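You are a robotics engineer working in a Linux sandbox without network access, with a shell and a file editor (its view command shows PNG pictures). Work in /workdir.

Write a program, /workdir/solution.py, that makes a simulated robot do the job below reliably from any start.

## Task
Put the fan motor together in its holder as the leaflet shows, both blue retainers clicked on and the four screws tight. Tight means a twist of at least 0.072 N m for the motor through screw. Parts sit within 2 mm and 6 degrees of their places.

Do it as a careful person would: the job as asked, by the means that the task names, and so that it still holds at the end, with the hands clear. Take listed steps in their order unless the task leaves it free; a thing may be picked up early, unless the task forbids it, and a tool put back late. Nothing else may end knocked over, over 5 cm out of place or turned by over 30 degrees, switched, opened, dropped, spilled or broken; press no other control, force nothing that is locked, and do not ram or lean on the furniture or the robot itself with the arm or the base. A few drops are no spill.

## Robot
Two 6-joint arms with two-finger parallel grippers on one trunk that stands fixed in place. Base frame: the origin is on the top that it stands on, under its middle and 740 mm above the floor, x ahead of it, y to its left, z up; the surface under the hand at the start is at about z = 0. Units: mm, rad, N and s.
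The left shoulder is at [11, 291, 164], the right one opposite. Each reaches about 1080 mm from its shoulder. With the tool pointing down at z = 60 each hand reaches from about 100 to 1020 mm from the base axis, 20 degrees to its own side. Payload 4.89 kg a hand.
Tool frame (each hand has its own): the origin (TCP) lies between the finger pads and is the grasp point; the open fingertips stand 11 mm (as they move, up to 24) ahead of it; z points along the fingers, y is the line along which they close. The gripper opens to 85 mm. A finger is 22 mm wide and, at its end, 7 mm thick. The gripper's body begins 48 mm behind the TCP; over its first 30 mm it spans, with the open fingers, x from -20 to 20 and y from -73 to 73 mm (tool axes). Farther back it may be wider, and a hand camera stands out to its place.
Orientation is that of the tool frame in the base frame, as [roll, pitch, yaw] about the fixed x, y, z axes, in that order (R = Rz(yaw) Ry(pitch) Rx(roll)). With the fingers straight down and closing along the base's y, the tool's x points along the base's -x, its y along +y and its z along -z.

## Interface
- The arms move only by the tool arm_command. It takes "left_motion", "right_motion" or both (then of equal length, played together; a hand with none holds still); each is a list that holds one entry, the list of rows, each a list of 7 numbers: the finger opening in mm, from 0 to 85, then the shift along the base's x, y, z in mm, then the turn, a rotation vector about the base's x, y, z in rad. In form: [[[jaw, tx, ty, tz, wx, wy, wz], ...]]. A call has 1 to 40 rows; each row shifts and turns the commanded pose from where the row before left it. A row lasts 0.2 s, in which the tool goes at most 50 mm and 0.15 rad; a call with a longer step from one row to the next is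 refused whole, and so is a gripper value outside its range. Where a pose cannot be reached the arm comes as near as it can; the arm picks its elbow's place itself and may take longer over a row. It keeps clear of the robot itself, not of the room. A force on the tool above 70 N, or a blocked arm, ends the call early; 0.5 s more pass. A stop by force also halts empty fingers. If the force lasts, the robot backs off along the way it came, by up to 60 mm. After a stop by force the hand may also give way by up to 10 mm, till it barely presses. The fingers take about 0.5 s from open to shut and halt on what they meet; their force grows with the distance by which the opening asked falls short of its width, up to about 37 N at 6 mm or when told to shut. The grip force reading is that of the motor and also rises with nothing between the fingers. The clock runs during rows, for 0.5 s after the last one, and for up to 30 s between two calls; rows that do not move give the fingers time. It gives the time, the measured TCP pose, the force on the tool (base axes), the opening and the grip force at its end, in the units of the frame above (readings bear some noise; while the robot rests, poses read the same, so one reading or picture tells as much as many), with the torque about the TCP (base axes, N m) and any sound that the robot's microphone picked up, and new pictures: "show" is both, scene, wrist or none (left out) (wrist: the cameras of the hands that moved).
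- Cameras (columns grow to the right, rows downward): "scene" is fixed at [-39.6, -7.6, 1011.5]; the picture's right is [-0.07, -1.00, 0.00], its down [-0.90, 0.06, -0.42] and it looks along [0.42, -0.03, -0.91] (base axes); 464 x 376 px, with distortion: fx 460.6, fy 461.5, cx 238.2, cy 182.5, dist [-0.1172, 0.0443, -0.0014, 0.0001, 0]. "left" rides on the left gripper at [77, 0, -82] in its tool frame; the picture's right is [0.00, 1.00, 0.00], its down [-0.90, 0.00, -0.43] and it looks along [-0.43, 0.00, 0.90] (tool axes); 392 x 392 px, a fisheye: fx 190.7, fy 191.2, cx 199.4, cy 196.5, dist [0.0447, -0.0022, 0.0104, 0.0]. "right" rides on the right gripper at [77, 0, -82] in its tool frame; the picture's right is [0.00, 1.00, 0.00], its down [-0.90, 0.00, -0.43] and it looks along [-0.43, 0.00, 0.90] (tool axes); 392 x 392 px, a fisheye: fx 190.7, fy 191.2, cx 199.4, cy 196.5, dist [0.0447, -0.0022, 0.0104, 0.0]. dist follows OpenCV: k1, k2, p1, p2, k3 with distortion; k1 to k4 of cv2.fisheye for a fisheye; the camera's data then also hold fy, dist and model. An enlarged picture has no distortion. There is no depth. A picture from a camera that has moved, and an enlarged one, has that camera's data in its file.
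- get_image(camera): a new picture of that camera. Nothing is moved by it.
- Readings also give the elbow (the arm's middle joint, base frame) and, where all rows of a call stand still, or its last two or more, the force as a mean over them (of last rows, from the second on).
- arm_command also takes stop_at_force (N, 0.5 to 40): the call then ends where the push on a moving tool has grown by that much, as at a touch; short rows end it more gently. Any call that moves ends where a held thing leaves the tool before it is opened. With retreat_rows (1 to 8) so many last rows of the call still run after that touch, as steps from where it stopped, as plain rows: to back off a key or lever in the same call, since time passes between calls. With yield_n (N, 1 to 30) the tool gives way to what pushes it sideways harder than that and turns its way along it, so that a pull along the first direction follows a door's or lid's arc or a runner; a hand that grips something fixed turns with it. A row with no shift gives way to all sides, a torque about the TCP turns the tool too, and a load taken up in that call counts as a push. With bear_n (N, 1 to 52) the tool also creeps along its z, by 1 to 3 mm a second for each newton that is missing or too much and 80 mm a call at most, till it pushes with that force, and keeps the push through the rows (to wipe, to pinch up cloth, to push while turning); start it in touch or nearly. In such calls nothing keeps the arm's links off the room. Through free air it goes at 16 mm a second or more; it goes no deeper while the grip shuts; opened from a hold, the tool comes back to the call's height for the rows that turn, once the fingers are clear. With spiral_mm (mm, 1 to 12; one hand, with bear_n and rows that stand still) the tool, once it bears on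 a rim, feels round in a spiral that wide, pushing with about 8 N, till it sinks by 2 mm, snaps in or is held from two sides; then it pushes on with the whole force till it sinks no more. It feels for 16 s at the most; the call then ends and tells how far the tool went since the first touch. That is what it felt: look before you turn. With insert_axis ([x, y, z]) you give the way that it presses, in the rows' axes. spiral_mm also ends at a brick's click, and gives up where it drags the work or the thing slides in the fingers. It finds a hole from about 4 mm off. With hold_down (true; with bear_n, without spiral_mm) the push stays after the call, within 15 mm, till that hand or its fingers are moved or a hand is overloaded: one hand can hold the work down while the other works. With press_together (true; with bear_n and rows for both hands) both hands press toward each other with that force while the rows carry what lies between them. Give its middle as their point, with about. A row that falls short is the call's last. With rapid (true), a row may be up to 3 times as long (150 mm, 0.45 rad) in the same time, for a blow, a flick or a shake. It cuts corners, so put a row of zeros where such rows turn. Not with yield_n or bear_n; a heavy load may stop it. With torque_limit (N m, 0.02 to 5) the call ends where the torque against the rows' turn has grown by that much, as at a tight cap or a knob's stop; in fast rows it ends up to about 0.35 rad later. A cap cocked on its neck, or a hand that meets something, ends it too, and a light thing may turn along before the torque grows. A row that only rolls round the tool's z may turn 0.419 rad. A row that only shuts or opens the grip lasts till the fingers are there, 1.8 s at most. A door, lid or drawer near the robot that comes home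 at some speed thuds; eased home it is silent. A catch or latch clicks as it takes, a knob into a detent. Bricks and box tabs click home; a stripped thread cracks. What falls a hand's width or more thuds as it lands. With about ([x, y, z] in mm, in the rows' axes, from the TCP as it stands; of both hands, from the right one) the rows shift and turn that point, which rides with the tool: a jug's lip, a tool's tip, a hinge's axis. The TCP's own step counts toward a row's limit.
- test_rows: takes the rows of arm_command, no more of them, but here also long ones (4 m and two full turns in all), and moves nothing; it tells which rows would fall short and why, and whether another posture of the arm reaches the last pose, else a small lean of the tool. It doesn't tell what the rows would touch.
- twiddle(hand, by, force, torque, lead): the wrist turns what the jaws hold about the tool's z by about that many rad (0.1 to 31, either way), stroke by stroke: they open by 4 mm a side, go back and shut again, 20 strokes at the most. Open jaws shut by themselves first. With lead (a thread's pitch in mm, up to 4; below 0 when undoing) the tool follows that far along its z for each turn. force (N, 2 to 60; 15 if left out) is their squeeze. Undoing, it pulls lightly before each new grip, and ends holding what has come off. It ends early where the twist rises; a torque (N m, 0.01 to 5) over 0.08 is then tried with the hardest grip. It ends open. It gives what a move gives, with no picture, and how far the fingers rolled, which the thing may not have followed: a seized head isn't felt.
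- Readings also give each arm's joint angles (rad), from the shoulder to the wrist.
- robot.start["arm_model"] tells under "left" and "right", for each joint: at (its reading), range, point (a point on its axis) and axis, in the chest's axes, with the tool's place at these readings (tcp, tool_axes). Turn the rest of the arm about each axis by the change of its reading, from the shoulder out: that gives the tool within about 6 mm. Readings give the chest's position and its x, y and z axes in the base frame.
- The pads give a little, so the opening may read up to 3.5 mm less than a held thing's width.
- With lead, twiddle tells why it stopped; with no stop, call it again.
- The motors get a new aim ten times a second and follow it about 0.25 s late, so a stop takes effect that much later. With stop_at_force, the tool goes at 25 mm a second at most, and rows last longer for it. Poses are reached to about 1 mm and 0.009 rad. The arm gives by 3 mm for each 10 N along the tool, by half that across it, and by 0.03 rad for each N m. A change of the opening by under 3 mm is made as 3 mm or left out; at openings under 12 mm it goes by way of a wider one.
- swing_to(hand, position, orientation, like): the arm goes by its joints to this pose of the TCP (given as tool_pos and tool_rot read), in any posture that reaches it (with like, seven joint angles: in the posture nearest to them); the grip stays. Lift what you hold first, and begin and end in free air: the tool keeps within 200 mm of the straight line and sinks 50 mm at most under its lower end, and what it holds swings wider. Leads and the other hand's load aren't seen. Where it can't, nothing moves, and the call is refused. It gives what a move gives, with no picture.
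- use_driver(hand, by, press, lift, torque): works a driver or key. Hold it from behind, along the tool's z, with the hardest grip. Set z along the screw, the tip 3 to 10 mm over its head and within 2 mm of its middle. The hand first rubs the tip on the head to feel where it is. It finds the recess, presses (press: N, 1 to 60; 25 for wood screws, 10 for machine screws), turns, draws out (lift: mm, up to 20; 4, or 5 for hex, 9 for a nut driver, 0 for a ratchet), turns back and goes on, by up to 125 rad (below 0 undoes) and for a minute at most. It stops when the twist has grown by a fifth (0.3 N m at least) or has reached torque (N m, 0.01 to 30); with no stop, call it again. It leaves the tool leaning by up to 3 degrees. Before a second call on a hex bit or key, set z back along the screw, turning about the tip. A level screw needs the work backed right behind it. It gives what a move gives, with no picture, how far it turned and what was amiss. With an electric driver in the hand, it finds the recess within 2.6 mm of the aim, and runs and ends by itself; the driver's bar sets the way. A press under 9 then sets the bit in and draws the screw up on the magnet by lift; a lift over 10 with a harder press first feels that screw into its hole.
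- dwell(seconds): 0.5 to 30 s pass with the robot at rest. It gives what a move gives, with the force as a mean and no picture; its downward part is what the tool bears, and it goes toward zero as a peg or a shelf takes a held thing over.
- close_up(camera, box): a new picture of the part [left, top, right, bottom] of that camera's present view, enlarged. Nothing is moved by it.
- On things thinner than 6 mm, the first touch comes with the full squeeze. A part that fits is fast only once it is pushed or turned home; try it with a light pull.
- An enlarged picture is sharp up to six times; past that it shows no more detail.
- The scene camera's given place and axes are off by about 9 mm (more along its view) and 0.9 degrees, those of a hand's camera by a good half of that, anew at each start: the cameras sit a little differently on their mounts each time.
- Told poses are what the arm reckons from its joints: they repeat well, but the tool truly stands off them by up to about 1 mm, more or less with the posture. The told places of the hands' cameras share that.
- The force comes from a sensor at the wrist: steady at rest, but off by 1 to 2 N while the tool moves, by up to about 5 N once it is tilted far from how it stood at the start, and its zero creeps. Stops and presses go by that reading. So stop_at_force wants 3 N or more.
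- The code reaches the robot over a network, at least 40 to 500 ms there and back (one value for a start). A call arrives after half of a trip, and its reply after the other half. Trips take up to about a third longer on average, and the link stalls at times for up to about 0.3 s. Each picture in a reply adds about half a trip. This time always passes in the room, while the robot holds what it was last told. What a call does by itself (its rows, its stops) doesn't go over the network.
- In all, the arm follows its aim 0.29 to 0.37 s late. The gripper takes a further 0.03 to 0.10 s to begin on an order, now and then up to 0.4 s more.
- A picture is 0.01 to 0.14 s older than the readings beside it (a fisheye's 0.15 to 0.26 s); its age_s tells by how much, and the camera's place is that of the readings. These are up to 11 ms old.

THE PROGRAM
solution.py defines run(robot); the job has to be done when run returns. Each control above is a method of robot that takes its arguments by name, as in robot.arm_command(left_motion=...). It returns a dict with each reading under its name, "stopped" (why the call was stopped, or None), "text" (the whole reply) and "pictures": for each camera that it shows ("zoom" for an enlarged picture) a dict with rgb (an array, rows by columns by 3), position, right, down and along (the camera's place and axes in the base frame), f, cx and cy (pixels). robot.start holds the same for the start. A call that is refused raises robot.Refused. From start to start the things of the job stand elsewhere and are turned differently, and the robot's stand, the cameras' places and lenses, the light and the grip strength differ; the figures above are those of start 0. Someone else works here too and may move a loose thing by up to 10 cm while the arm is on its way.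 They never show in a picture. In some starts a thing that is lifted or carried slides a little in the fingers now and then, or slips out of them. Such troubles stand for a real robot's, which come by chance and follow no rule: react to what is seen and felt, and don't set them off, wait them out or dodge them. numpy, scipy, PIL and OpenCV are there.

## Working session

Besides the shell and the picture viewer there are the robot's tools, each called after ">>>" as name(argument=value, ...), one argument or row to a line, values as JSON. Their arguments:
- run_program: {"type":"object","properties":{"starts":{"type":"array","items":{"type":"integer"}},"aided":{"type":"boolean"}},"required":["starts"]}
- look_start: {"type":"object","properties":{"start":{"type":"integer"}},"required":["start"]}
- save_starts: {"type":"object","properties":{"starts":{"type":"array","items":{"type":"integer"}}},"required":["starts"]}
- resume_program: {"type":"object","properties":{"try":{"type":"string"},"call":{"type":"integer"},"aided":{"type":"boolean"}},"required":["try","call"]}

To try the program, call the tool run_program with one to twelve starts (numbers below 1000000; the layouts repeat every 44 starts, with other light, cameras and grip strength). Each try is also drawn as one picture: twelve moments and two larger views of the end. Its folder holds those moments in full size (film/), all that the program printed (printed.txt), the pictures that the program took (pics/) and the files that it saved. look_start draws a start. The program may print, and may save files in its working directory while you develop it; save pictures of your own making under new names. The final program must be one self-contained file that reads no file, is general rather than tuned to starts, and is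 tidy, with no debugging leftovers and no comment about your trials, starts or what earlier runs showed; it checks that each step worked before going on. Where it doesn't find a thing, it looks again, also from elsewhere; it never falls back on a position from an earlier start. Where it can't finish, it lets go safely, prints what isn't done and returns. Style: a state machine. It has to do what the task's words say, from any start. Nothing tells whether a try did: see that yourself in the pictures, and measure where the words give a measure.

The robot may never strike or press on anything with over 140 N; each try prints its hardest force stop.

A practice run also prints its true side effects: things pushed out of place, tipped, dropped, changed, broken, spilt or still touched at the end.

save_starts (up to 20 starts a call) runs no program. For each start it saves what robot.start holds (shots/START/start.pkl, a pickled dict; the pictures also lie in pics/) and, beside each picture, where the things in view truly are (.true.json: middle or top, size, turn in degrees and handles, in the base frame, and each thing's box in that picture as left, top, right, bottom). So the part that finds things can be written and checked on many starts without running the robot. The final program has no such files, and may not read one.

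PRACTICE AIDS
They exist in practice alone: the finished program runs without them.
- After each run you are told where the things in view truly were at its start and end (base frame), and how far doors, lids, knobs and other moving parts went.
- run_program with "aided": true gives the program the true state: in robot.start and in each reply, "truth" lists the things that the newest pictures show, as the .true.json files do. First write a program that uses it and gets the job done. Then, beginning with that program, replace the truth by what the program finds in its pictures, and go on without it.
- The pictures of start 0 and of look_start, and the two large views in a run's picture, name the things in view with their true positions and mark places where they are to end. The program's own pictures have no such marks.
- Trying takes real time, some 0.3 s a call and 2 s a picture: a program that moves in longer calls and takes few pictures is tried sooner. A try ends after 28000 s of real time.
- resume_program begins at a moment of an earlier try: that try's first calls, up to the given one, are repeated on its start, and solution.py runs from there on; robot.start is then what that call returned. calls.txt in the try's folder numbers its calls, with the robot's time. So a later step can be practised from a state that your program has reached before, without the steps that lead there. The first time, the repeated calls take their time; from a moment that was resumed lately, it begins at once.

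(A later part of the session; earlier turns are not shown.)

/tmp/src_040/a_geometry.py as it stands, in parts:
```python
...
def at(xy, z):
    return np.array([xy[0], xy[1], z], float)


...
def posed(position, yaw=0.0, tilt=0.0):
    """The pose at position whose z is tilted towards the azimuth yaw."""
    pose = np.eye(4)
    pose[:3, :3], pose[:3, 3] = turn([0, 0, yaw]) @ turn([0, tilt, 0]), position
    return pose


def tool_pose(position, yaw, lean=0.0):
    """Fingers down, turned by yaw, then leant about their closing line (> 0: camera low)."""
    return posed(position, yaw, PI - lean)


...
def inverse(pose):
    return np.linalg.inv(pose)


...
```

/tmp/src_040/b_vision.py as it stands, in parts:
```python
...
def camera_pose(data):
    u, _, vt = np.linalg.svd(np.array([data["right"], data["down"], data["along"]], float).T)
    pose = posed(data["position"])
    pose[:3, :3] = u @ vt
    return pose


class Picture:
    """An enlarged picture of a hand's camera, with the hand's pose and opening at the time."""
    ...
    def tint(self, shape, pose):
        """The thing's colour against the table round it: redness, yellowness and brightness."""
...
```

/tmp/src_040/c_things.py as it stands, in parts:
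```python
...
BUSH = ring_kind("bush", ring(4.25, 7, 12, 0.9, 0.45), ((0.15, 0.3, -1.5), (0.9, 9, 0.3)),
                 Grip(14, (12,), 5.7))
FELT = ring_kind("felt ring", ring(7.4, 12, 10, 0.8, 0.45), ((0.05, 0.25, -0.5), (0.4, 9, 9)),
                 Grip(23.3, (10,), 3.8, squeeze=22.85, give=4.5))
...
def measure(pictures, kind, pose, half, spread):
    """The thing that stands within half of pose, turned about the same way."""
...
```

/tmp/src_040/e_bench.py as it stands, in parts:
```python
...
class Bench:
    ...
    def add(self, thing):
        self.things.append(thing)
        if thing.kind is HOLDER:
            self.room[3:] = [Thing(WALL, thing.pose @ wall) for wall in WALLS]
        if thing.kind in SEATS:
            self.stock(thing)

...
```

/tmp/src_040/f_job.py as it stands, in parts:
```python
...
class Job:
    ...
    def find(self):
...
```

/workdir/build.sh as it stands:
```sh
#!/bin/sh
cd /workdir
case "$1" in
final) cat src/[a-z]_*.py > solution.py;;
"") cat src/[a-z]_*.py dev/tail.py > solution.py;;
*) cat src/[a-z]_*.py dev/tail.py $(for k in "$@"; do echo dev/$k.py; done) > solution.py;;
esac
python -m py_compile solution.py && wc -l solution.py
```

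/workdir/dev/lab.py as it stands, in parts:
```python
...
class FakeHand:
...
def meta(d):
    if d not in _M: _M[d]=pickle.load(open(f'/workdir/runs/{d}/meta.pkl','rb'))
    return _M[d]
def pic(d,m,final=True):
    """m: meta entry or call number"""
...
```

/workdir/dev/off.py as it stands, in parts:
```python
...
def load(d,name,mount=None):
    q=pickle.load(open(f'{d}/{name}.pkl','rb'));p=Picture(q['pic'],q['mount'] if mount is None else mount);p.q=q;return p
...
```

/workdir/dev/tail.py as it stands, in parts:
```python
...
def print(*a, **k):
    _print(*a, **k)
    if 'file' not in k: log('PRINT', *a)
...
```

View /tmp/m.png

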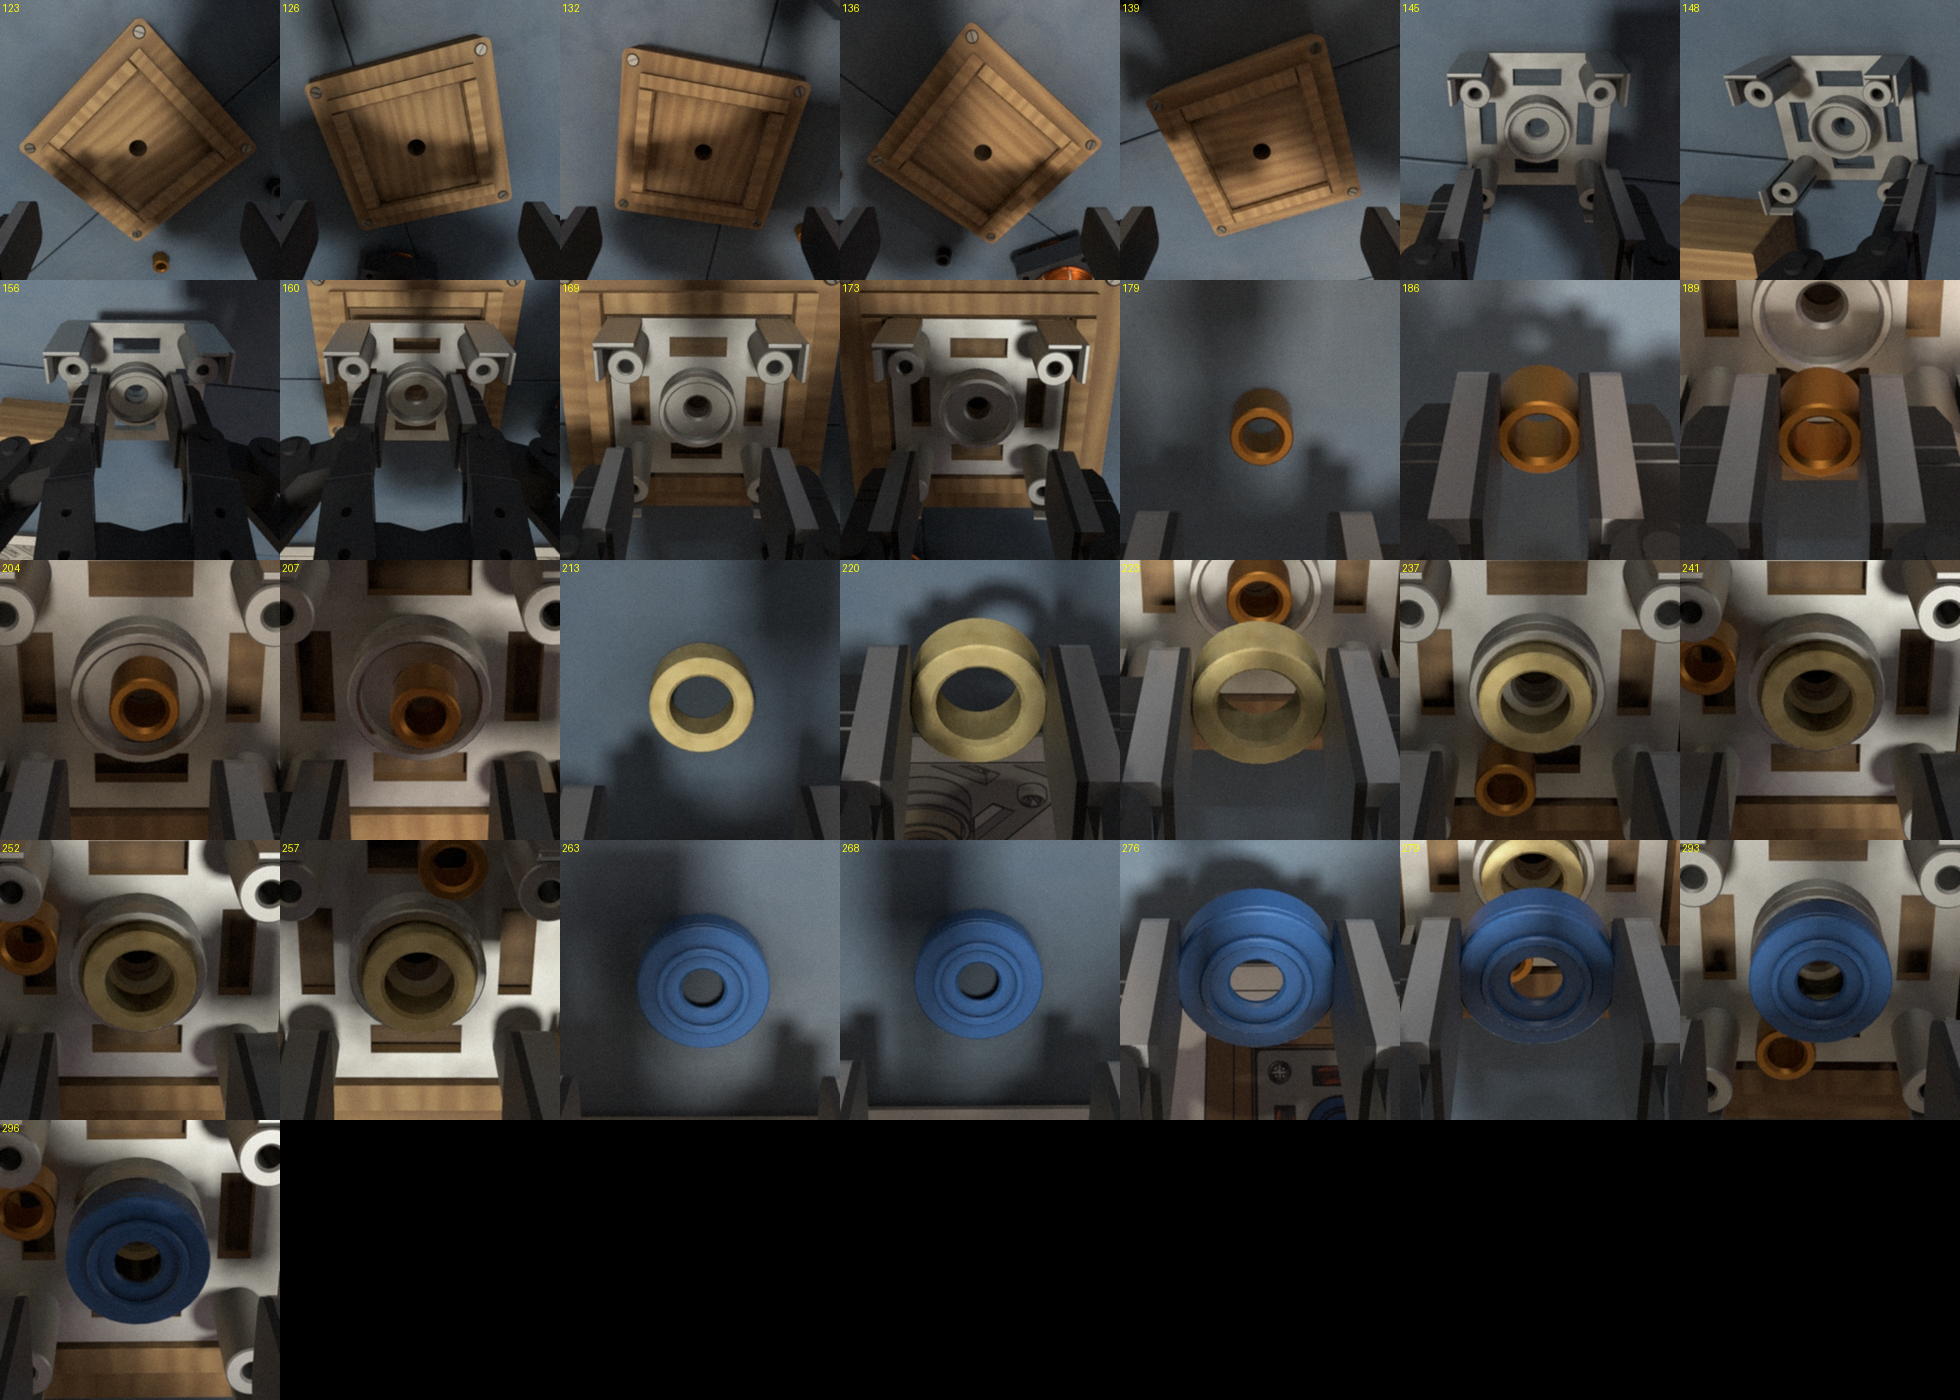

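View /tmp/steps_041.png

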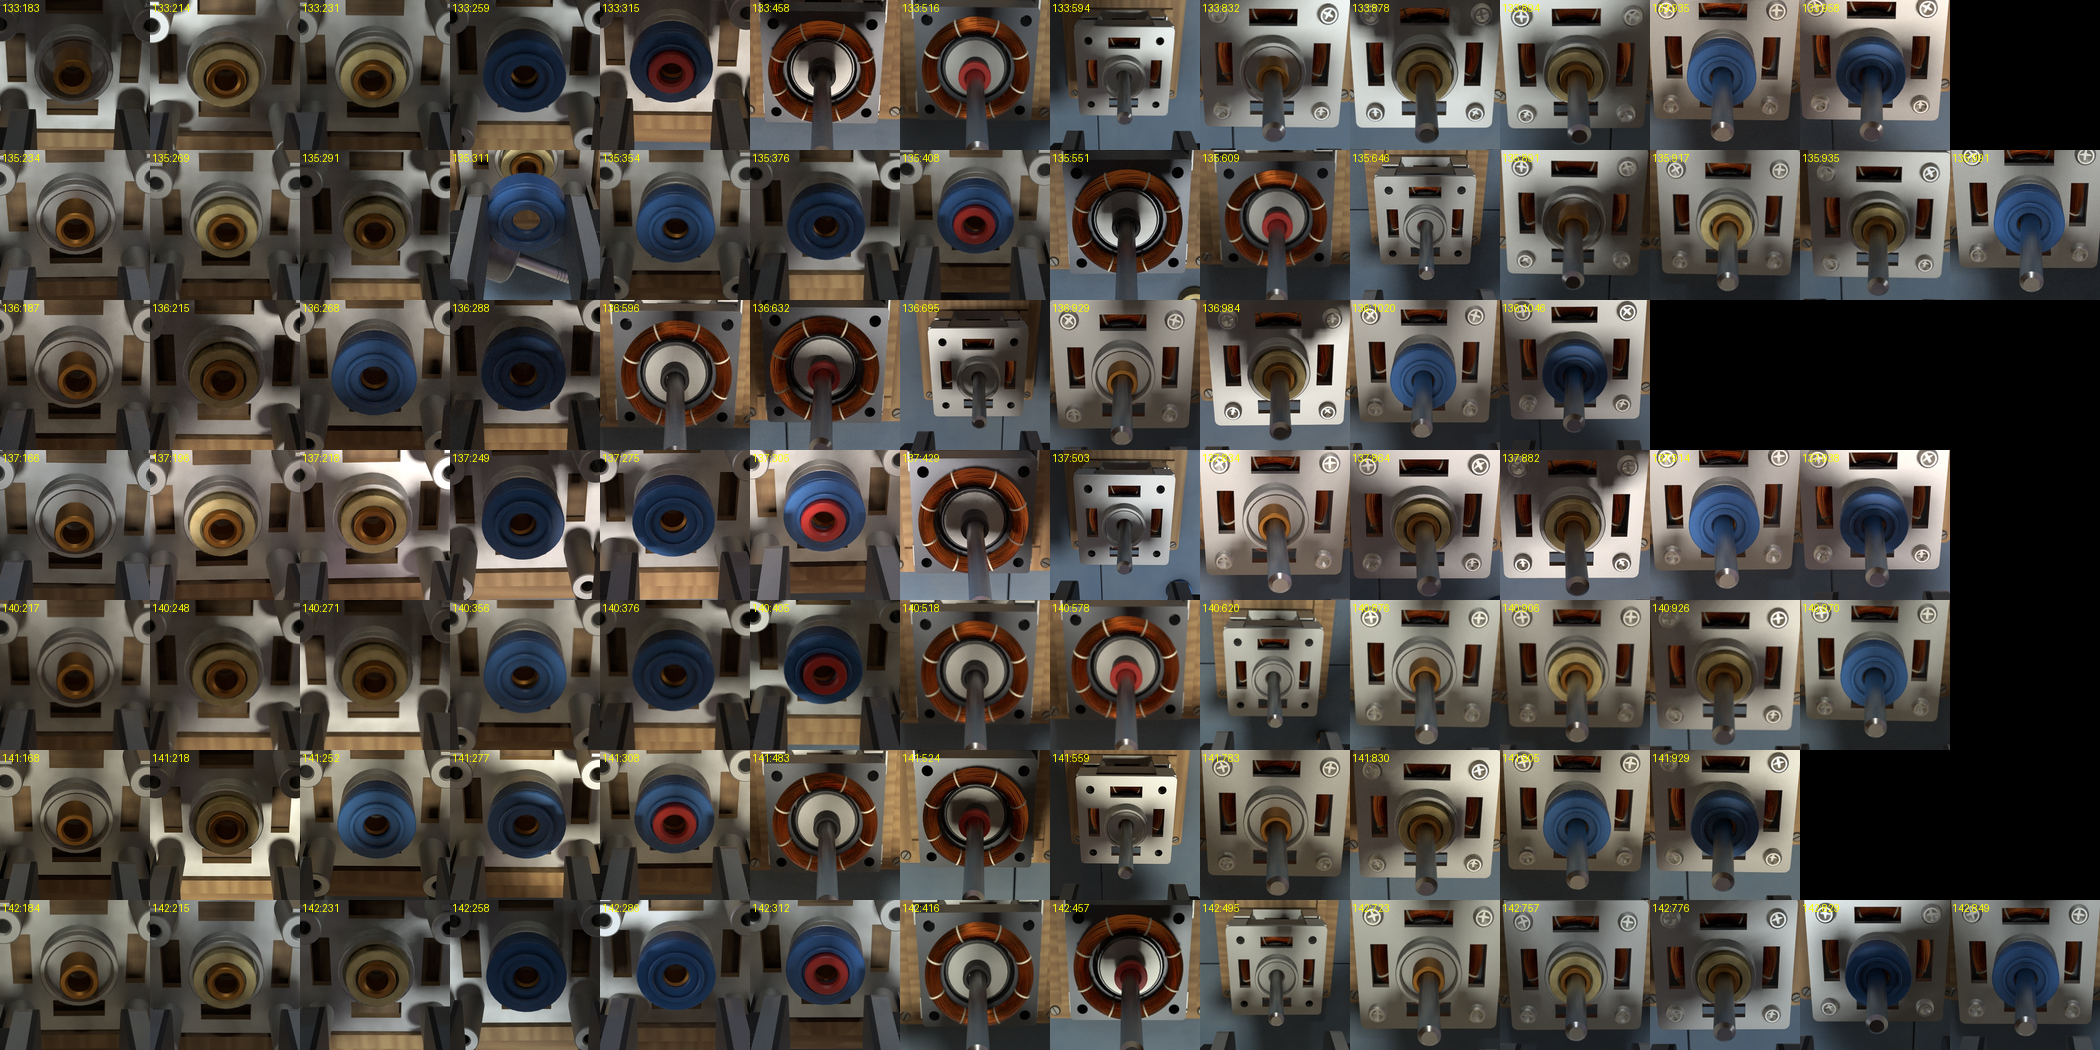

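```bash
cd /workdir && awk '$1>=128 && $1<=192' runs/041_start134/calls.txt | awk '{printf "%s %s %s | ", $1,$2,substr($4,1,5)} END{print ""}'; grep -c close_up runs/041_start134/calls.txt; ls runs/041_start134/pics/*_zoom.png | wc -l; grep close_up runs/041_start134/calls.txt | head -1;  ls runs/041_start134/pics/*_zoom.png | head -1; cat dev/tail.py | head -90
```

```text
128 274.2 close | 129 274.9 test_ | 130 279.3 arm_c | 131 279.5 close | 132 281.1 arm_c | 133 282.5 arm_c | 134 283.7 arm_c | 135 286.4 arm_c | 136 287.8 arm_c | 137 289.6 arm_c | 138 290.0 test_ | 139 292.4 arm_c | 140 292.5 close | 141 293.0 test_ | 142 297.8 arm_c | 143 298.0 close | 144 301.0 test_ | 145 308.0 arm_c | 146 308.2 test_ | 147 314.2 arm_c | 148 314.4 close | 149 315.6 test_ | 150 318.0 arm_c | 151 320.6 arm_c | 152 323.0 arm_c | 153 324.4 arm_c | 154 326.6 arm_c | 155 326.8 close | 156 327.3 test_ | 157 330.7 arm_c | 158 330.9 close | 159 332.3 arm_c | 160 334.7 arm_c | 161 335.9 arm_c | 162 337.1 arm_c | 163 338.3 arm_c | 164 339.5 arm_c | 165 340.7 arm_c | 166 343.3 arm_c | 167 344.7 arm_c | 168 346.3 arm_c | 169 346.6 test_ | 170 349.0 arm_c | 171 349.2 close | 172 349.7 test_ | 173 354.6 arm_c | 174 354.8 close | 175 358.6 test_ | 176 365.4 arm_c | 177 365.6 test_ | 178 371.9 arm_c | 179 372.1 close | 180 373.1 test_ | 181 375.5 arm_c | 182 378.1 arm_c | 183 380.4 arm_c | 184 381.8 arm_c | 185 384.0 arm_c | 186 384.2 close | 187 384.7 test_ | 188 388.5 arm_c | 189 388.7 close | 190 390.0 arm_c | 191 392.0 arm_c | 192 393.2 arm_c | 
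184
184
5 9.6 s close_up
runs/041_start134/pics/006_zoom.png


# ======================================================== development only
import pickle as _pickle, time as _time, traceback as _tb, sys as _sys
np.set_printoptions(precision=2, suppress=True, linewidth=220)
_LOG = open('log.txt', 'w'); _META = []; _N = [0]; _JOB = [None]; _TRUTH = {}; _CLOCK = [0.0]
_NAME = {'rear end shield': REAR_SHIELD, 'wound stator': STATOR, 'front end shield': FRONT_SHIELD, 'motor rotor': ROTOR, 'black spacer sleeve': SLEEVE,
         'oil felt ring': FELT, 'bronze bush': BUSH, 'red thrust washer': WASHER, 'blue bearing retainer': RETAINER, 'motor through screw': SCREW}
def log(*a): print('%4d %6.1f' % (_N[0], _CLOCK[0]), *a, file=_LOG, flush=True)
def _show(t):
    p = t.pose
    return '%s foot %s mid %s yaw %.1f tilt %.1f sc %.2f' % (t.kind.name, p[:3, 3], t.middle, np.degrees(yaw_of(p)), np.degrees(tilt_of(p)), t.score)
def _true(kind, point):
    c = [t for t in _TRUTH.get('now', []) if _NAME.get(t['name']) is kind or (kind is DRIVER and 'driver' in t['name'])]
    if not c: return ''
    t = min(c, key=lambda t: norm(np.subtract(t['centre'], point)))
    return '| TRUE %s yaw %s tilt %s z %s d=%s' % (t['centre'], t.get('yaw'), t.get('tilt'), t.get('foot_top_z'), np.subtract(point, t['centre']))
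def _rot(e): return Rotation.from_euler('xyz', e).as_matrix()
class _Robot:
    def __init__(s, r): s._r = r; s.start = r.start; s.Refused = r.Refused
    def __getattr__(s, name):
        f = getattr(s._r, name)
        def call(**k):
            _N[0] += 1
            try: r = f(**k)
            except s.Refused as e:
                log('  REFUSED', name, e); raise
            _CLOCK[0] = r.get('clock', _CLOCK[0])
            if name == 'close_up': _TRUTH['now'] = r.get('truth', [])
            elif name == 'test_rows':
                if 'short' in r['text']: log('  test', r['text'][:5], r['text'].split('(')[1][:150])
            else:
                side = k.get('hand') or ('left' if 'left_motion' in k else 'right')
                why = (r['stopped'] or '').replace('the force on the tool changed by as much as was asked', 'TOUCH').split('; the commanded')[0].split('): ', 1)[-1]
                log('   .', name[:3], side[0], len(k.get(side + '_motion', [[]])[0]), {a: b for a, b in k.items() if 'motion' not in a} or '', np.array(r[side + '_tool_pos']), np.degrees(yaw_and_lean(_rot(r[side + '_tool_rot']))).round(), 'F', np.array(r[side + '_ft_force']),
                    'w', r[side + '_gripper_width'], 'g', r[side + '_grip_force'], why, r.get('heard') or '', r.get('turned') or '')
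                if name == 'use_driver': log('   text', [l for l in r['text'].split('\n') if not any(q in l for q in ('tool_', '_force', 'torque:', 'gripper_w', 'joint', 'elbow', 'chest', 'clock'))])
            return r
        return call
def _wrap(owner, name, after=None, before=None):
    f = getattr(owner, name)
    def g(*a, **k):
        if before: before(*a, **k)
        try: r = f(*a, **k)
        except Trouble as e:
            if after and name in ('check_load',): after(None, *a, **k)
            raise
        if after: after(r, *a, **k)
        return r
    setattr(owner, name, g)
def _look(p, h, point, radius):
    _META.append(dict(n=_N[0], side=h.side, told=h.told, opening=h.opening, mount=h.mount, bias=h.bias, shift=h.shift, point=np.array(point), radius=radius, who=_sys._getframe(2).f_code.co_name,
                      load=h.load and (h.load.kind.name, h.load.pose), truth=_TRUTH['now'], step=_JOB[0].done))
    _pickle.dump(_META, open('meta.pkl', 'wb'))
_wrap(Hand, 'look', _look)
_wrap(Hand, 'calibrate', lambda r, h, *a: log('calibrated', h.side, h.mount[:3, 3], Rotation.from_matrix(h.mount[:3, :3]).as_rotvec() * 1000, 'bias', h.bias, 'holder', r[:2, 3], np.degrees(yaw_of(r))))
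_follow = follow
def follow(p, held):
    t = _follow(p, held)
    if t.score < 0.5: log('  follow', '%.2f' % t.score, (inverse(p.tool) @ t.pose)[:3, 3])
    return t
def _load(r, h):
    if not h.load: return log('load gone')
    t = Thing(h.load.kind, h.pose @ h.load.pose, h.load.score)
    log('load', h.side, 'in tool', h.load.pose[:3, 3], _show(t), _true(t.kind, t.middle))
_wrap(Hand, 'check_load', _load, lambda h: log('  nominal', h.load.pose[:3, 3]))
_wrap(Bench, 'add', lambda r, b, t: log('found', _show(t)))
_wrap(Bench, 'seek', lambda r, b, k, p, *a: log('seek', k.name, p, '->', r and _show(r), _true(k, p if r is None else r.middle)))
_wrap(Bench, 'find_leaflet', lambda r, b: log('leaflet', [_show(t) for t in b.known(LEAFLET)]))
_wrap(Bench, 'examine', lambda r, b, h, t, a: log('examined', _show(t), _true(t.kind, t.middle)))
_wrap(Bench, 'approach', lambda r, b, t: log('grasp', r.hand.side, r.tool[:3, 3], np.degrees(yaw_and_lean(r.tool)), 'held', r.held[:3, 3], '' if r.direct else 'INDIRECT'))
_wrap(Bench, 'lower', lambda r, b, h, e, home: log('lowered foot', h.foot, 'home', home))
_wrap(Job, 'sight', lambda r, j, k, p: log('sighted', _show(r), 'miss', r.middle - Thing(k, p).middle, _true(k, r.middle)))
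_locate = locate
def locate(pictures, kind, *a):
    r = _locate(pictures, kind, *a)
    log('  locate', kind.name, ['%.2f t%.0f a%.0f %s' % (t.score, np.degrees(tilt_of(t.pose)), np.degrees(np.arctan2(t.pose[1, 2], t.pose[0, 2])), t.middle.round()) for t in r[:3]])
    return r
_measure = measure
def measure(pictures, kind, *a):
    t = _measure(pictures, kind, *a)
    log('  measure', kind.name, '%.2f' % t.score, 'tint', pictures[0].tint(kind.shape, t.pose))
    return t
for _s in State:
    def _b(j, _s=_s):
        log('== STATE', _s.name, j.done, STEPS[j.done].kind.name if j.done < len(STEPS) else '', 'cpu %.0f' % _time.process_time())
        _pickle.dump(dict(state=_s.name, done=j.done, hand=j.hand.outward, things=[(t.kind.name, t.pose) for t in j.bench.things], stack=[(t.kind.name, t.pose) for t in j.bench.stack]), open('state_%d.pkl' % _N[0], 'wb'))
    _wrap(Job, _s.name.lower(), None, _b)
_print = print
def print(*a, **k):
```

```bash
cd /workdir && awk '$1>=189 && $1<=204' runs/041_start134/calls.txt | awk '{printf "%s %s %s | ", $1,$2,substr($4,1,5)} END{print ""}'; cat > solution.py <<'EOF'
def run(robot):
    s = robot.start
    for side in ("left", "right"):
        print(side, s.get(side + "_tool_pos"), s.get(side + "_ft_force"), s.get(side + "_gripper_width"), s.get("stopped"), s.get("heard"))
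    side = min(("left", "right"), key=lambda k: s[k + "_tool_pos"][2])
    r = robot.close_up(camera=side, box=[150, 150, 250, 290])
    for t in r["truth"]:
        if t["name"] in ("bronze bush", "oil felt ring"):
            print(t["name"], t["centre"], t.get("tilt"), t.get("foot_top_z"))
EOF
```

```text
189 388.7 close | 190 390.0 arm_c | 191 392.0 arm_c | 192 393.2 arm_c | 193 394.4 arm_c | 194 395.6 arm_c | 195 396.8 arm_c | 196 398.0 arm_c | 197 401.7 arm_c | 198 403.5 arm_c | 199 405.1 arm_c | 200 405.4 test_ | 201 407.9 arm_c | 202 408.1 close | 203 408.5 test_ | 204 413.3 arm_c | 
```

>>> resume_program(
  try="041_start134",
  call=193,
  aided=true,
)

```text
start 134: the program ran to its end; ended at 395 s after 1 calls; force stops 0; side effects: motor felt2 is still touched; picture: runs/042_start134/film.png
truly, at the start (base frame, mm): rear end shield middle [321.0, 284.0, 17.0], turned 6.0 degrees; wound stator middle [371.0, 106.0, 21.0], turned -25.0 degrees; front end shield middle [168.0, 215.0, 18.0], turned 22.0 degrees; motor rotor middle [164.0, 67.0, 17.0], turned 146.0 degrees; black spacer sleeve middle [430.0, 21.0, 5.0], turned -120.0 degrees; oil felt ring middle [303.0, -439.0, 5.0], turned 153.0 degrees; bronze bush middle [511.0, 42.0, 6.0], turned -6.0 degrees; red thrust washer middle [348.0, -252.0, 2.0], turned -116.0 degrees; oil felt ring middle [485.0, 114.0, 5.0], turned -44.0 degrees; bronze bush middle [421.0, -95.0, 6.0], turned 99.0 degrees; red thrust washer middle [300.0, -245.0, 2.0], turned -79.0 degrees; blue bearing retainer middle [501.0, -142.0, 5.0], turned -173.0 degrees; blue bearing retainer middle [182.0, -345.0, 5.0], turned -103.0 degrees; motor through screw middle [410.0, -190.0, 30.0],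 turned -90.0 degrees; motor through screw middle [410.0, -220.0, 30.0], turned -90.0 degrees; motor through screw middle [410.0, -250.0, 30.0], turned -90.0 degrees
truly, at the end (base frame, mm): rear end shield middle [320.0, -25.0, 47.0], turned 0.0 degrees; wound stator middle [371.0, 106.0, 21.0], turned -25.0 degrees; front end shield middle [168.0, 215.0, 18.0], turned 22.0 degrees; motor rotor middle [164.0, 67.0, 17.0], turned 146.0 degrees; black spacer sleeve middle [430.0, 21.0, 5.0], turned -120.0 degrees; oil felt ring middle [303.0, -439.0, 5.0], turned 153.0 degrees; bronze bush middle [511.0, 42.0, 6.0], turned -6.0 degrees; red thrust washer middle [348.0, -252.0, 2.0], turned -116.0 degrees; oil felt ring middle [319.0, -25.0, 60.0], turned -44.0 degrees; bronze bush middle [319.0, -24.0, 46.0], turned 98.0 degrees; red thrust washer middle [300.0, -245.0, 2.0], turned -79.0 degrees; blue bearing retainer middle [501.0, -142.0, 5.0], turned -173.0 degrees; blue bearing retainer middle [182.0, -345.0, 5.0], turned -103.0 degrees; motor through screw middle [410.0, -190.0, 30.0], turned -90.0 degrees; motor through screw middle [410.0, -220.0, 30.0], turned -90.0 degrees; motor through screw middle [410.0, -250.0, 30.0], turned -90.0 degrees
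left [318.8, -25.0, 84.7] [0.1, 0.4, -0.7] 23.7 None None
right [449.8, -259.7, 559.5] [-0.3, 0.1, -0.8] 22.8 None None
oil felt ring [303.0, -439.0, 5.0] 0 [0.0, 10.0]
bronze bush [511.0, 42.0, 6.0] 0 [0.0, 12.0]
oil felt ring [319.0, -25.0, 60.0] 0 [55.0, 65.0]
bronze bush [319.0, -24.0, 46.0] 0 [40.0, 52.0]
```

>>> resume_program(
  try="041_start134",
  call=197,
  aided=true,
)

```text
start 134: the program ran to its end; ended at 402 s after 1 calls; force stops 0; side effects: motor rear is still touched; motor felt2 is still touched; picture: runs/043_start134/film.png
truly, at the start (base frame, mm): rear end shield middle [321.0, 284.0, 17.0], turned 6.0 degrees; wound stator middle [371.0, 106.0, 21.0], turned -25.0 degrees; front end shield middle [168.0, 215.0, 18.0], turned 22.0 degrees; motor rotor middle [164.0, 67.0, 17.0], turned 146.0 degrees; black spacer sleeve middle [430.0, 21.0, 5.0], turned -120.0 degrees; oil felt ring middle [303.0, -439.0, 5.0], turned 153.0 degrees; bronze bush middle [511.0, 42.0, 6.0], turned -6.0 degrees; red thrust washer middle [348.0, -252.0, 2.0], turned -116.0 degrees; oil felt ring middle [485.0, 114.0, 5.0], turned -44.0 degrees; bronze bush middle [421.0, -95.0, 6.0], turned 99.0 degrees; red thrust washer middle [300.0, -245.0, 2.0], turned -79.0 degrees; blue bearing retainer middle [501.0, -142.0, 5.0], turned -173.0 degrees; blue bearing retainer middle [182.0, -345.0, 5.0], turned -103.0 degrees; motor through screw middle [410.0, -190.0, 30.0], turned -90.0 degrees; motor through screw middle [410.0, -220.0, 30.0], turned -90.0 degrees; motor through screw middle [410.0, -250.0, 30.0], turned -90.0 degrees
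truly, at the end (base frame, mm): rear end shield middle [320.0, -25.0, 47.0], turned 0.0 degrees; wound stator middle [371.0, 106.0, 21.0], turned -25.0 degrees; front end shield middle [168.0, 215.0, 18.0], turned 22.0 degrees; motor rotor middle [164.0, 67.0, 17.0], turned 146.0 degrees; oil felt ring middle [303.0, -439.0, 5.0], turned 153.0 degrees; red thrust washer middle [348.0, -252.0, 2.0], turned -116.0 degrees; oil felt ring middle [320.0, -25.0, 45.0], turned -43.0 degrees; bronze bush middle [345.0, -32.0, 40.0], turned 8.0 degrees; red thrust washer middle [300.0, -245.0, 2.0], turned -79.0 degrees; blue bearing retainer middle [501.0, -142.0, 5.0], turned -173.0 degrees; blue bearing retainer middle [182.0, -345.0, 5.0], turned -103.0 degrees; motor through screw middle [410.0, -190.0, 30.0], turned -90.0 degrees; motor through screw middle [410.0, -220.0, 30.0], turned -90.0 degrees; motor through screw middle [410.0, -250.0, 30.0], turned -90.0 degrees; motor through screw middle [410.0, -280.0, 30.0], turned -90.0 degrees; leaflet middle [633.0, 22.0, 133.0], turned -89.0 degrees
left [319.7, -25.7, 69.4] [-0.6, -0.6, 3.8] 23.2 stopped in row 13 (left hand): the force on the tool changed by as much as was asked; the commanded pose now lies on the row's line, as far along as the tool got None
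right [449.7, -259.7, 559.5] [-0.1, 0.2, -0.6] 22.8 stopped in row 13 (left hand): the force on the tool changed by as much as was asked; the commanded pose now lies on the row's line, as far along as the tool got None
oil felt ring [303.0, -439.0, 5.0] 0 [0.0, 10.0]
oil felt ring [320.0, -25.0, 45.0] 0 [40.0, 50.0]
bronze bush [345.0, -32.0, 40.0] 180 [34.0, 46.0]
```

```bash
cd /workdir && ./build.sh final >/dev/null; python - <<'EOF'
import glob, json
for n in (2,1,3,4,5,6):
    s=set()
    for f in glob.glob(f'shots/{n}/**/*.true.json', recursive=True):
        d=json.load(open(f)); d=d if isinstance(d,list) else d.get('things',d)
        for t in d:
            if 'leaf' in t['name'] or 'holder' in t['name']: s.add((t['name'],tuple(t.get('centre',())),t.get('yaw')))
    print(n,s)
EOF
cat > /tmp/bushchk.py <<'EOF'
exec(open('/workdir/dev/lab.py').read())
out=[]
for d in sorted(glob.glob('/workdir/runs/03[1-5]_*/meta.pkl')):
    d=d.split('/')[-2]; M=meta(d)
    V=[m for m in M if m['who']=='view' and m['step']==2]
    for a,b in zip(V[::2],V[1::2]):
        tb=[t for t in a['truth'] if t['name']=='bronze bush' and abs(t['centre'][2]-46)<2]
        tf=[t for t in a['truth'] if t['name']=='oil felt ring' and abs(t['centre'][2]-45)<2]
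        if not tb or not tf: continue
        P=[pic(d,a,False),pic(d,b,False)]
        th=measure(P,BUSH,posed(at(a['point'],40)),1.5+0.03*12,(1.5,1.5,2,0.02,0.02,0))
        out.append((th.score,d,a['n'],th.middle-at(a['point'],46),[p.tint(BUSH.shape,th.pose) for p in P]))
out.sort(key=lambda o:o[0]); print(len(out), np.percentile([o[0] for o in out],[0,5,25,50,75,100]))
for o in out[:6]: print('%.2f'%o[0],*o[1:])
T=np.array([o[4] for o in out]); print('max redness pct',np.percentile(T[:,:,0].max(1),[0,5,50,100]),'miss',np.abs([o[3] for o in out]).max(0))
# the empty felt
for ns in ((237,241),(252,257)):
    for n in ns:
        b=f'/workdir/runs/041_start134/pics/{n:03d}_zoom'; data=json.load(open(b+'.json')); data['rgb']=cv2.imread(b+'.png')[...,::-1]
        cam=camera_pose(data); told=cam@inverse(posed([77,0,-82]))
        told=tool_pose(cam[:3,3]+[0,0,300],0)
        p=Picture(data,FakeHand(told=told,opening=30,mount=np.eye(4),bias=np.zeros(3),shift=np.zeros(3)))
        f=measure([p],FELT,posed([320,-25,40]),9,(3,3,0.1,0.0,0.0,0))
        th=measure([p],BUSH,f.pose,1.9,(1.5,1.5,2,0.02,0.02,0))
        print(n,'felt %.2f'%f.score,f.middle,'bush %.2f'%th.score,th.middle-f.middle,p.tint(BUSH.shape,th.pose))
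EOF
OMP_NUM_THREADS=1 python /tmp/bushchk.py; sed -n '/^class Picture/,/^def /p' src/b_vision.py | head -75
```

```text
2 set()
1 set()
3 set()
4 set()
5 set()
6 set()
61 [0.62 0.63 0.67 0.69 0.72 0.8 ]
0.62 034_start108 220 [ 0.59 -0.02  0.18] [array([ 0.37,  0.6 , -0.32]), array([ 0.35,  0.58, -0.5 ])]
0.63 035_start117 176 [ 0.06  0.85 -0.31] [array([ 0.38,  0.62, -0.7 ]), array([ 0.38,  0.59, -0.3 ])]
0.63 035_start114 175 [0.06 0.11 0.04] [array([ 0.41,  0.6 , -0.78]), array([ 0.33,  0.55, -0.21])]
0.63 034_start105 218 [ 0.21 -0.36  0.33] [array([ 0.43,  0.61, -0.79]), array([ 0.36,  0.59, -0.5 ])]
0.63 034_start107 377 [0.48 0.02 0.23] [array([ 0.42,  0.58, -0.63]), array([ 0.37,  0.53, -0.54])]
0.63 035_start112 192 [ 0.07 -0.42 -0.14] [array([ 0.41,  0.61, -0.62]), array([ 0.33,  0.59, -0.2 ])]
max redness pct [0.36 0.37 0.4  0.43] miss [1.35 1.41 1.  ]
237 felt 0.59 [315.91 -22.46  45.  ] bush 0.44 [-1.78 -0.32  1.44] [ 0.1   0.24 -1.02]
241 felt 0.51 [315.08 -28.84  45.  ] bush 0.48 [ 0.22 -1.52  1.41] [ 0.12  0.32 -0.78]
252 felt 0.53 [314.72 -28.82  45.  ] bush 0.47 [ 0.23 -1.41  1.21] [ 0.1   0.33 -0.67]
257 felt 0.54 [321.29 -29.48  45.  ] bush 0.43 [ 0.96 -0.4   0.32] [ 0.1   0.32 -0.23]
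class Picture:
    """An enlarged picture of a hand's camera, with the hand's pose and opening at the time."""

    def __init__(self, data, hand):
        self.rgb = np.asarray(data["rgb"], np.float32)
        self.smooth = cv2.GaussianBlur(self.rgb, (0, 0), 0.7)
        self.f, self.centre = data["f"], np.array([data["cx"], data["cy"]])
        self.told, self.hand = camera_pose(data), hand
        self.told_tool, self.opening = hand.told, hand.opening
        self.correct()

    def correct(self):
        """Takes over the hand's present calibration."""
        self.tool = shifted(self.told_tool, self.hand.shift)
        self.camera = shifted(self.told, self.hand.shift - self.hand.bias) @ self.hand.mount
        self.eye = self.camera[:3, 3]

    def project(self, points):
        v = (np.asarray(points, float) - self.eye) @ self.camera[:3, :3]
        return self.centre + self.f * v[..., :2] / np.maximum(v[..., 2:], 1.0)

    def pixel_size(self, point):
        return norm(point - self.eye) / self.f

    def inside(self, pixels):
        return ((pixels > 1) & (pixels < np.array(self.rgb.shape[1::-1]) - 2)).all(-1)

    def shows(self, points):
        """Which points are in the picture and not behind the hand's own fingers."""
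        tool = inverse(self.tool)
        p, eye = apply(tool, points)[:, None], apply(tool, self.eye)
        share = (p[..., :1] - np.array([[-11], [0], [11]])) / (p[..., :1] - eye[0] + 1e-6)
        sight = p + (eye - p) * np.clip(share, 0, 1)
        back = fingertip(self.opening) - sight[..., 2]
        aside = np.abs(sight[..., 1]) - self.opening / 2
        finger = (back > -1) & (aside > -0.3) & (aside < np.where(back > 17, 33, 9))
        behind = ((finger | (back > 68)) & (np.abs(sight[..., 0]) < 11.1)).any(1)
        return self.inside(self.project(points)) & ~behind

    def outline(self, shape, pose):
        outline = shape.outline(pose, self.eye)
        return outline[self.shows(apply(pose, outline[:, :3]))]

    def sample(self, pixels):
        q = np.asarray(pixels, np.float32)
        return cv2.remap(self.smooth, q[..., 0], q[..., 1], cv2.INTER_LINEAR,
                         borderMode=cv2.BORDER_REPLICATE)

    def edges(self, outline, reach):
        """For each outline point the edge found across it: its pixel, normal and weight."""
        uv = self.project(outline[:, :3])
        along = unit(self.project(outline[:, :3] + 0.1 * outline[:, 3:]) - uv)
        normal = along[:, ::-1] * [-1, 1]
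        steps = np.arange(-reach - 1, reach + 1.01, 0.5)
        across = uv[:, None] + normal[:, None] * steps[None, :, None]
        profile = sum(self.sample(across + along[:, None] * side) for side in (-1.5, 0, 1.5)) / 3
        slope = np.linalg.norm(profile[:, 2:] - profile[:, :-2], axis=2)
        peak = (slope[:, 1:-1] >= slope[:, 2:]) & (slope[:, 1:-1] > slope[:, :-2])
        score = slope[:, 1:-1] * peak * np.exp(-0.5 * (steps[2:-2] / (0.7 * reach)) ** 2)
        i, k = np.arange(len(uv)), score.argmax(1) + 1
        a, b, c = slope[i, k - 1], slope[i, k], slope[i, k + 1]
        shift = steps[k + 1] + 0.5 * np.clip(0.5 * (a - c) / np.minimum(a - 2 * b + c, -1e-6), -1, 1)
        contrast = b / (profile[i, k + 1].mean(1) + 20)
        weight = (score.max(1) > 0) * (contrast > 0.04) * np.minimum(contrast / 0.15, 1)
        return uv + normal * shift[:, None], normal, weight

    def edge_field(self, pixels, spacing):
        """The edges at a grid of pixels that lie spacing apart: complex numbers whose angle is
        twice that of the edge's normal, and whose length is near 1 on a clear edge."""
        blurred = cv2.GaussianBlur(self.rgb, (0, 0), max(0.4 * spacing, 0.5))
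        image = cv2.remap(blurred, *np.float32(pixels).transpose(2, 0, 1), cv2.INTER_LINEAR)
        first, second = (cv2.Sobel(np.log(image + 25), cv2.CV_32F, *order, scale=1 / 8)
                         for order in ((0, 1), (1, 0)))
        gradient = first + 1j * second
        valid = cv2.erode(np.uint8(self.inside(pixels)), np.ones((3, 3)))
```

```bash
cd /workdir && ls shots/2 shots/2/pics; python - <<'EOF'
import glob, json, pickle
for f in glob.glob('shots/2/**/*.true.json', recursive=True)[:1]: print(open(f).read()[:400])
for n in (0,1,2,3,4,5,6,7,8):
    s=set()
    for f in glob.glob(f'shots/{n}/**/*.true.json', recursive=True):
        txt=open(f).read(); i=txt.find('leaflet')
        if i>0: s.add(' '.join(txt[i:i+110].split()))
    print(n,s)
EOF
cat > /tmp/bushchk2.py <<'EOF'
exec(open('/workdir/dev/lab.py').read())
for step,z in ((1,46),(15,112)):
    out=[]
    for d in sorted(glob.glob('/workdir/runs/03[1-5]_*/meta.pkl')):
        d=d.split('/')[-2]; M=meta(d)
        V=[m for m in M if m['who']=='view' and m['step']==step and abs(m['point'][2]-z)<7]
        for a,b in zip(V[::2],V[1::2]):
            tb=[t for t in a['truth'] if t['name']=='bronze bush' and abs(t['centre'][2]-z)<2]
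            P=[pic(d,a,False),pic(d,b,False)]
            th=measure(P,BUSH,posed(at(a['point'],z-6)),1.5+0.03*12,(1.5,1.5,2,0.02,0.02,0))
            out.append((bool(tb),th.score,max(p.tint(BUSH.shape,th.pose)[0] for p in P),d,a['n']))
    for flag in (True,False):
        o=[q for q in out if q[0]==flag]
        if o: print(step,flag,len(o),'score',np.percentile([q[1] for q in o],[0,10,50,100]),'red',np.percentile([q[2] for q in o],[0,10,50,100]))
EOF
OMP_NUM_THREADS=1 python /tmp/bushchk2.py; sed -n '/def tint/,/^$/p' src/b_vision.py
python - <<'EOF'
from PIL import Image, ImageDraw
import glob
fs=sorted(glob.glob('/workdir/runs/041_start134/film/*.png'))
fs=[fs[k] for k in (0,1,2,3,4,11)]
M=Image.new('RGB',(3*500,2*400))
for i,f in enumerate(fs):
    im=Image.open(f).convert('RGB').crop((70,0,570,400)); ImageDraw.Draw(im).text((4,4),f.split('/')[-1],fill='yellow'); M.paste(im,(i%3*500,i//3*400))
M.save('/tmp/m.png')
EOF
```

```text
shots/2:
pics
start.pkl

shots/2/pics:
000_left.json
000_left.png
000_left.true.json
000_right.json
000_right.png
000_right.true.json
000_scene.json
000_scene.png
000_scene.true.json
{"time_s": 0.0, "things": [{"name": "rear end shield", "centre": [321.0, 284.0, 17.0], "size": [68.0, 68.0, 34.0], "yaw": 6.0, "tilt": 0, "foot_top_z": [0.0, 34.0], "box": [126, 255, 159, 288]}, {"name": "wound stator", "centre": [371.0, 106.0, 21.0], "size": [62.0, 62.0, 42.0], "yaw": -25.0, "tilt": 0, "foot_top_z": [0.0, 42.0], "box": [158, 206, 184, 232]}, {"name": "front end shield", "centre":
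0 set()
1 set()
2 set()
3 set()
4 set()
5 set()
6 set()
7 set()
8 set()
1 True 31 score [0.69 0.74 0.81 0.87] red [0.37 0.4  0.4  0.44]
1 False 5 score [0.15 0.15 0.16 0.84] red [0.03 0.04 0.05 0.4 ]
15 True 13 score [0.47 0.51 0.59 0.65] red [0.3  0.3  0.32 0.35]
15 False 1 score [0.16 0.16 0.16 0.16] red [0.05 0.05 0.05 0.05]
    def tint(self, shape, pose):
        """The thing's colour against the table round it: redness, yellowness and brightness."""
        skin = apply(pose, shape.showing(shape.skin, apply(inverse(pose), self.eye))[:, :3])
        radius = np.linalg.norm(shape.edges[:, :2], axis=1).max()
        table = np.vstack([circle(radius + gap, 0, pose[:2, 3])[:, :3] for gap in (6, 14, 30)])
        colours = [np.log(self.sample(self.project(p[self.shows(p)])[None])[0] + 12)
                   if self.shows(p).any() else np.zeros((1, 3)) for p in (skin, table)]
        own, ground = (c @ np.array([[1, -1, 0], [0, 1, -1], [0, 1, 0]]).T for c in colours)
        ground = ground[ground[:, :2].sum(1) <= np.median(ground[:, :2].sum(1))]
        return np.median(own, 0) - np.median(ground, 0)
```

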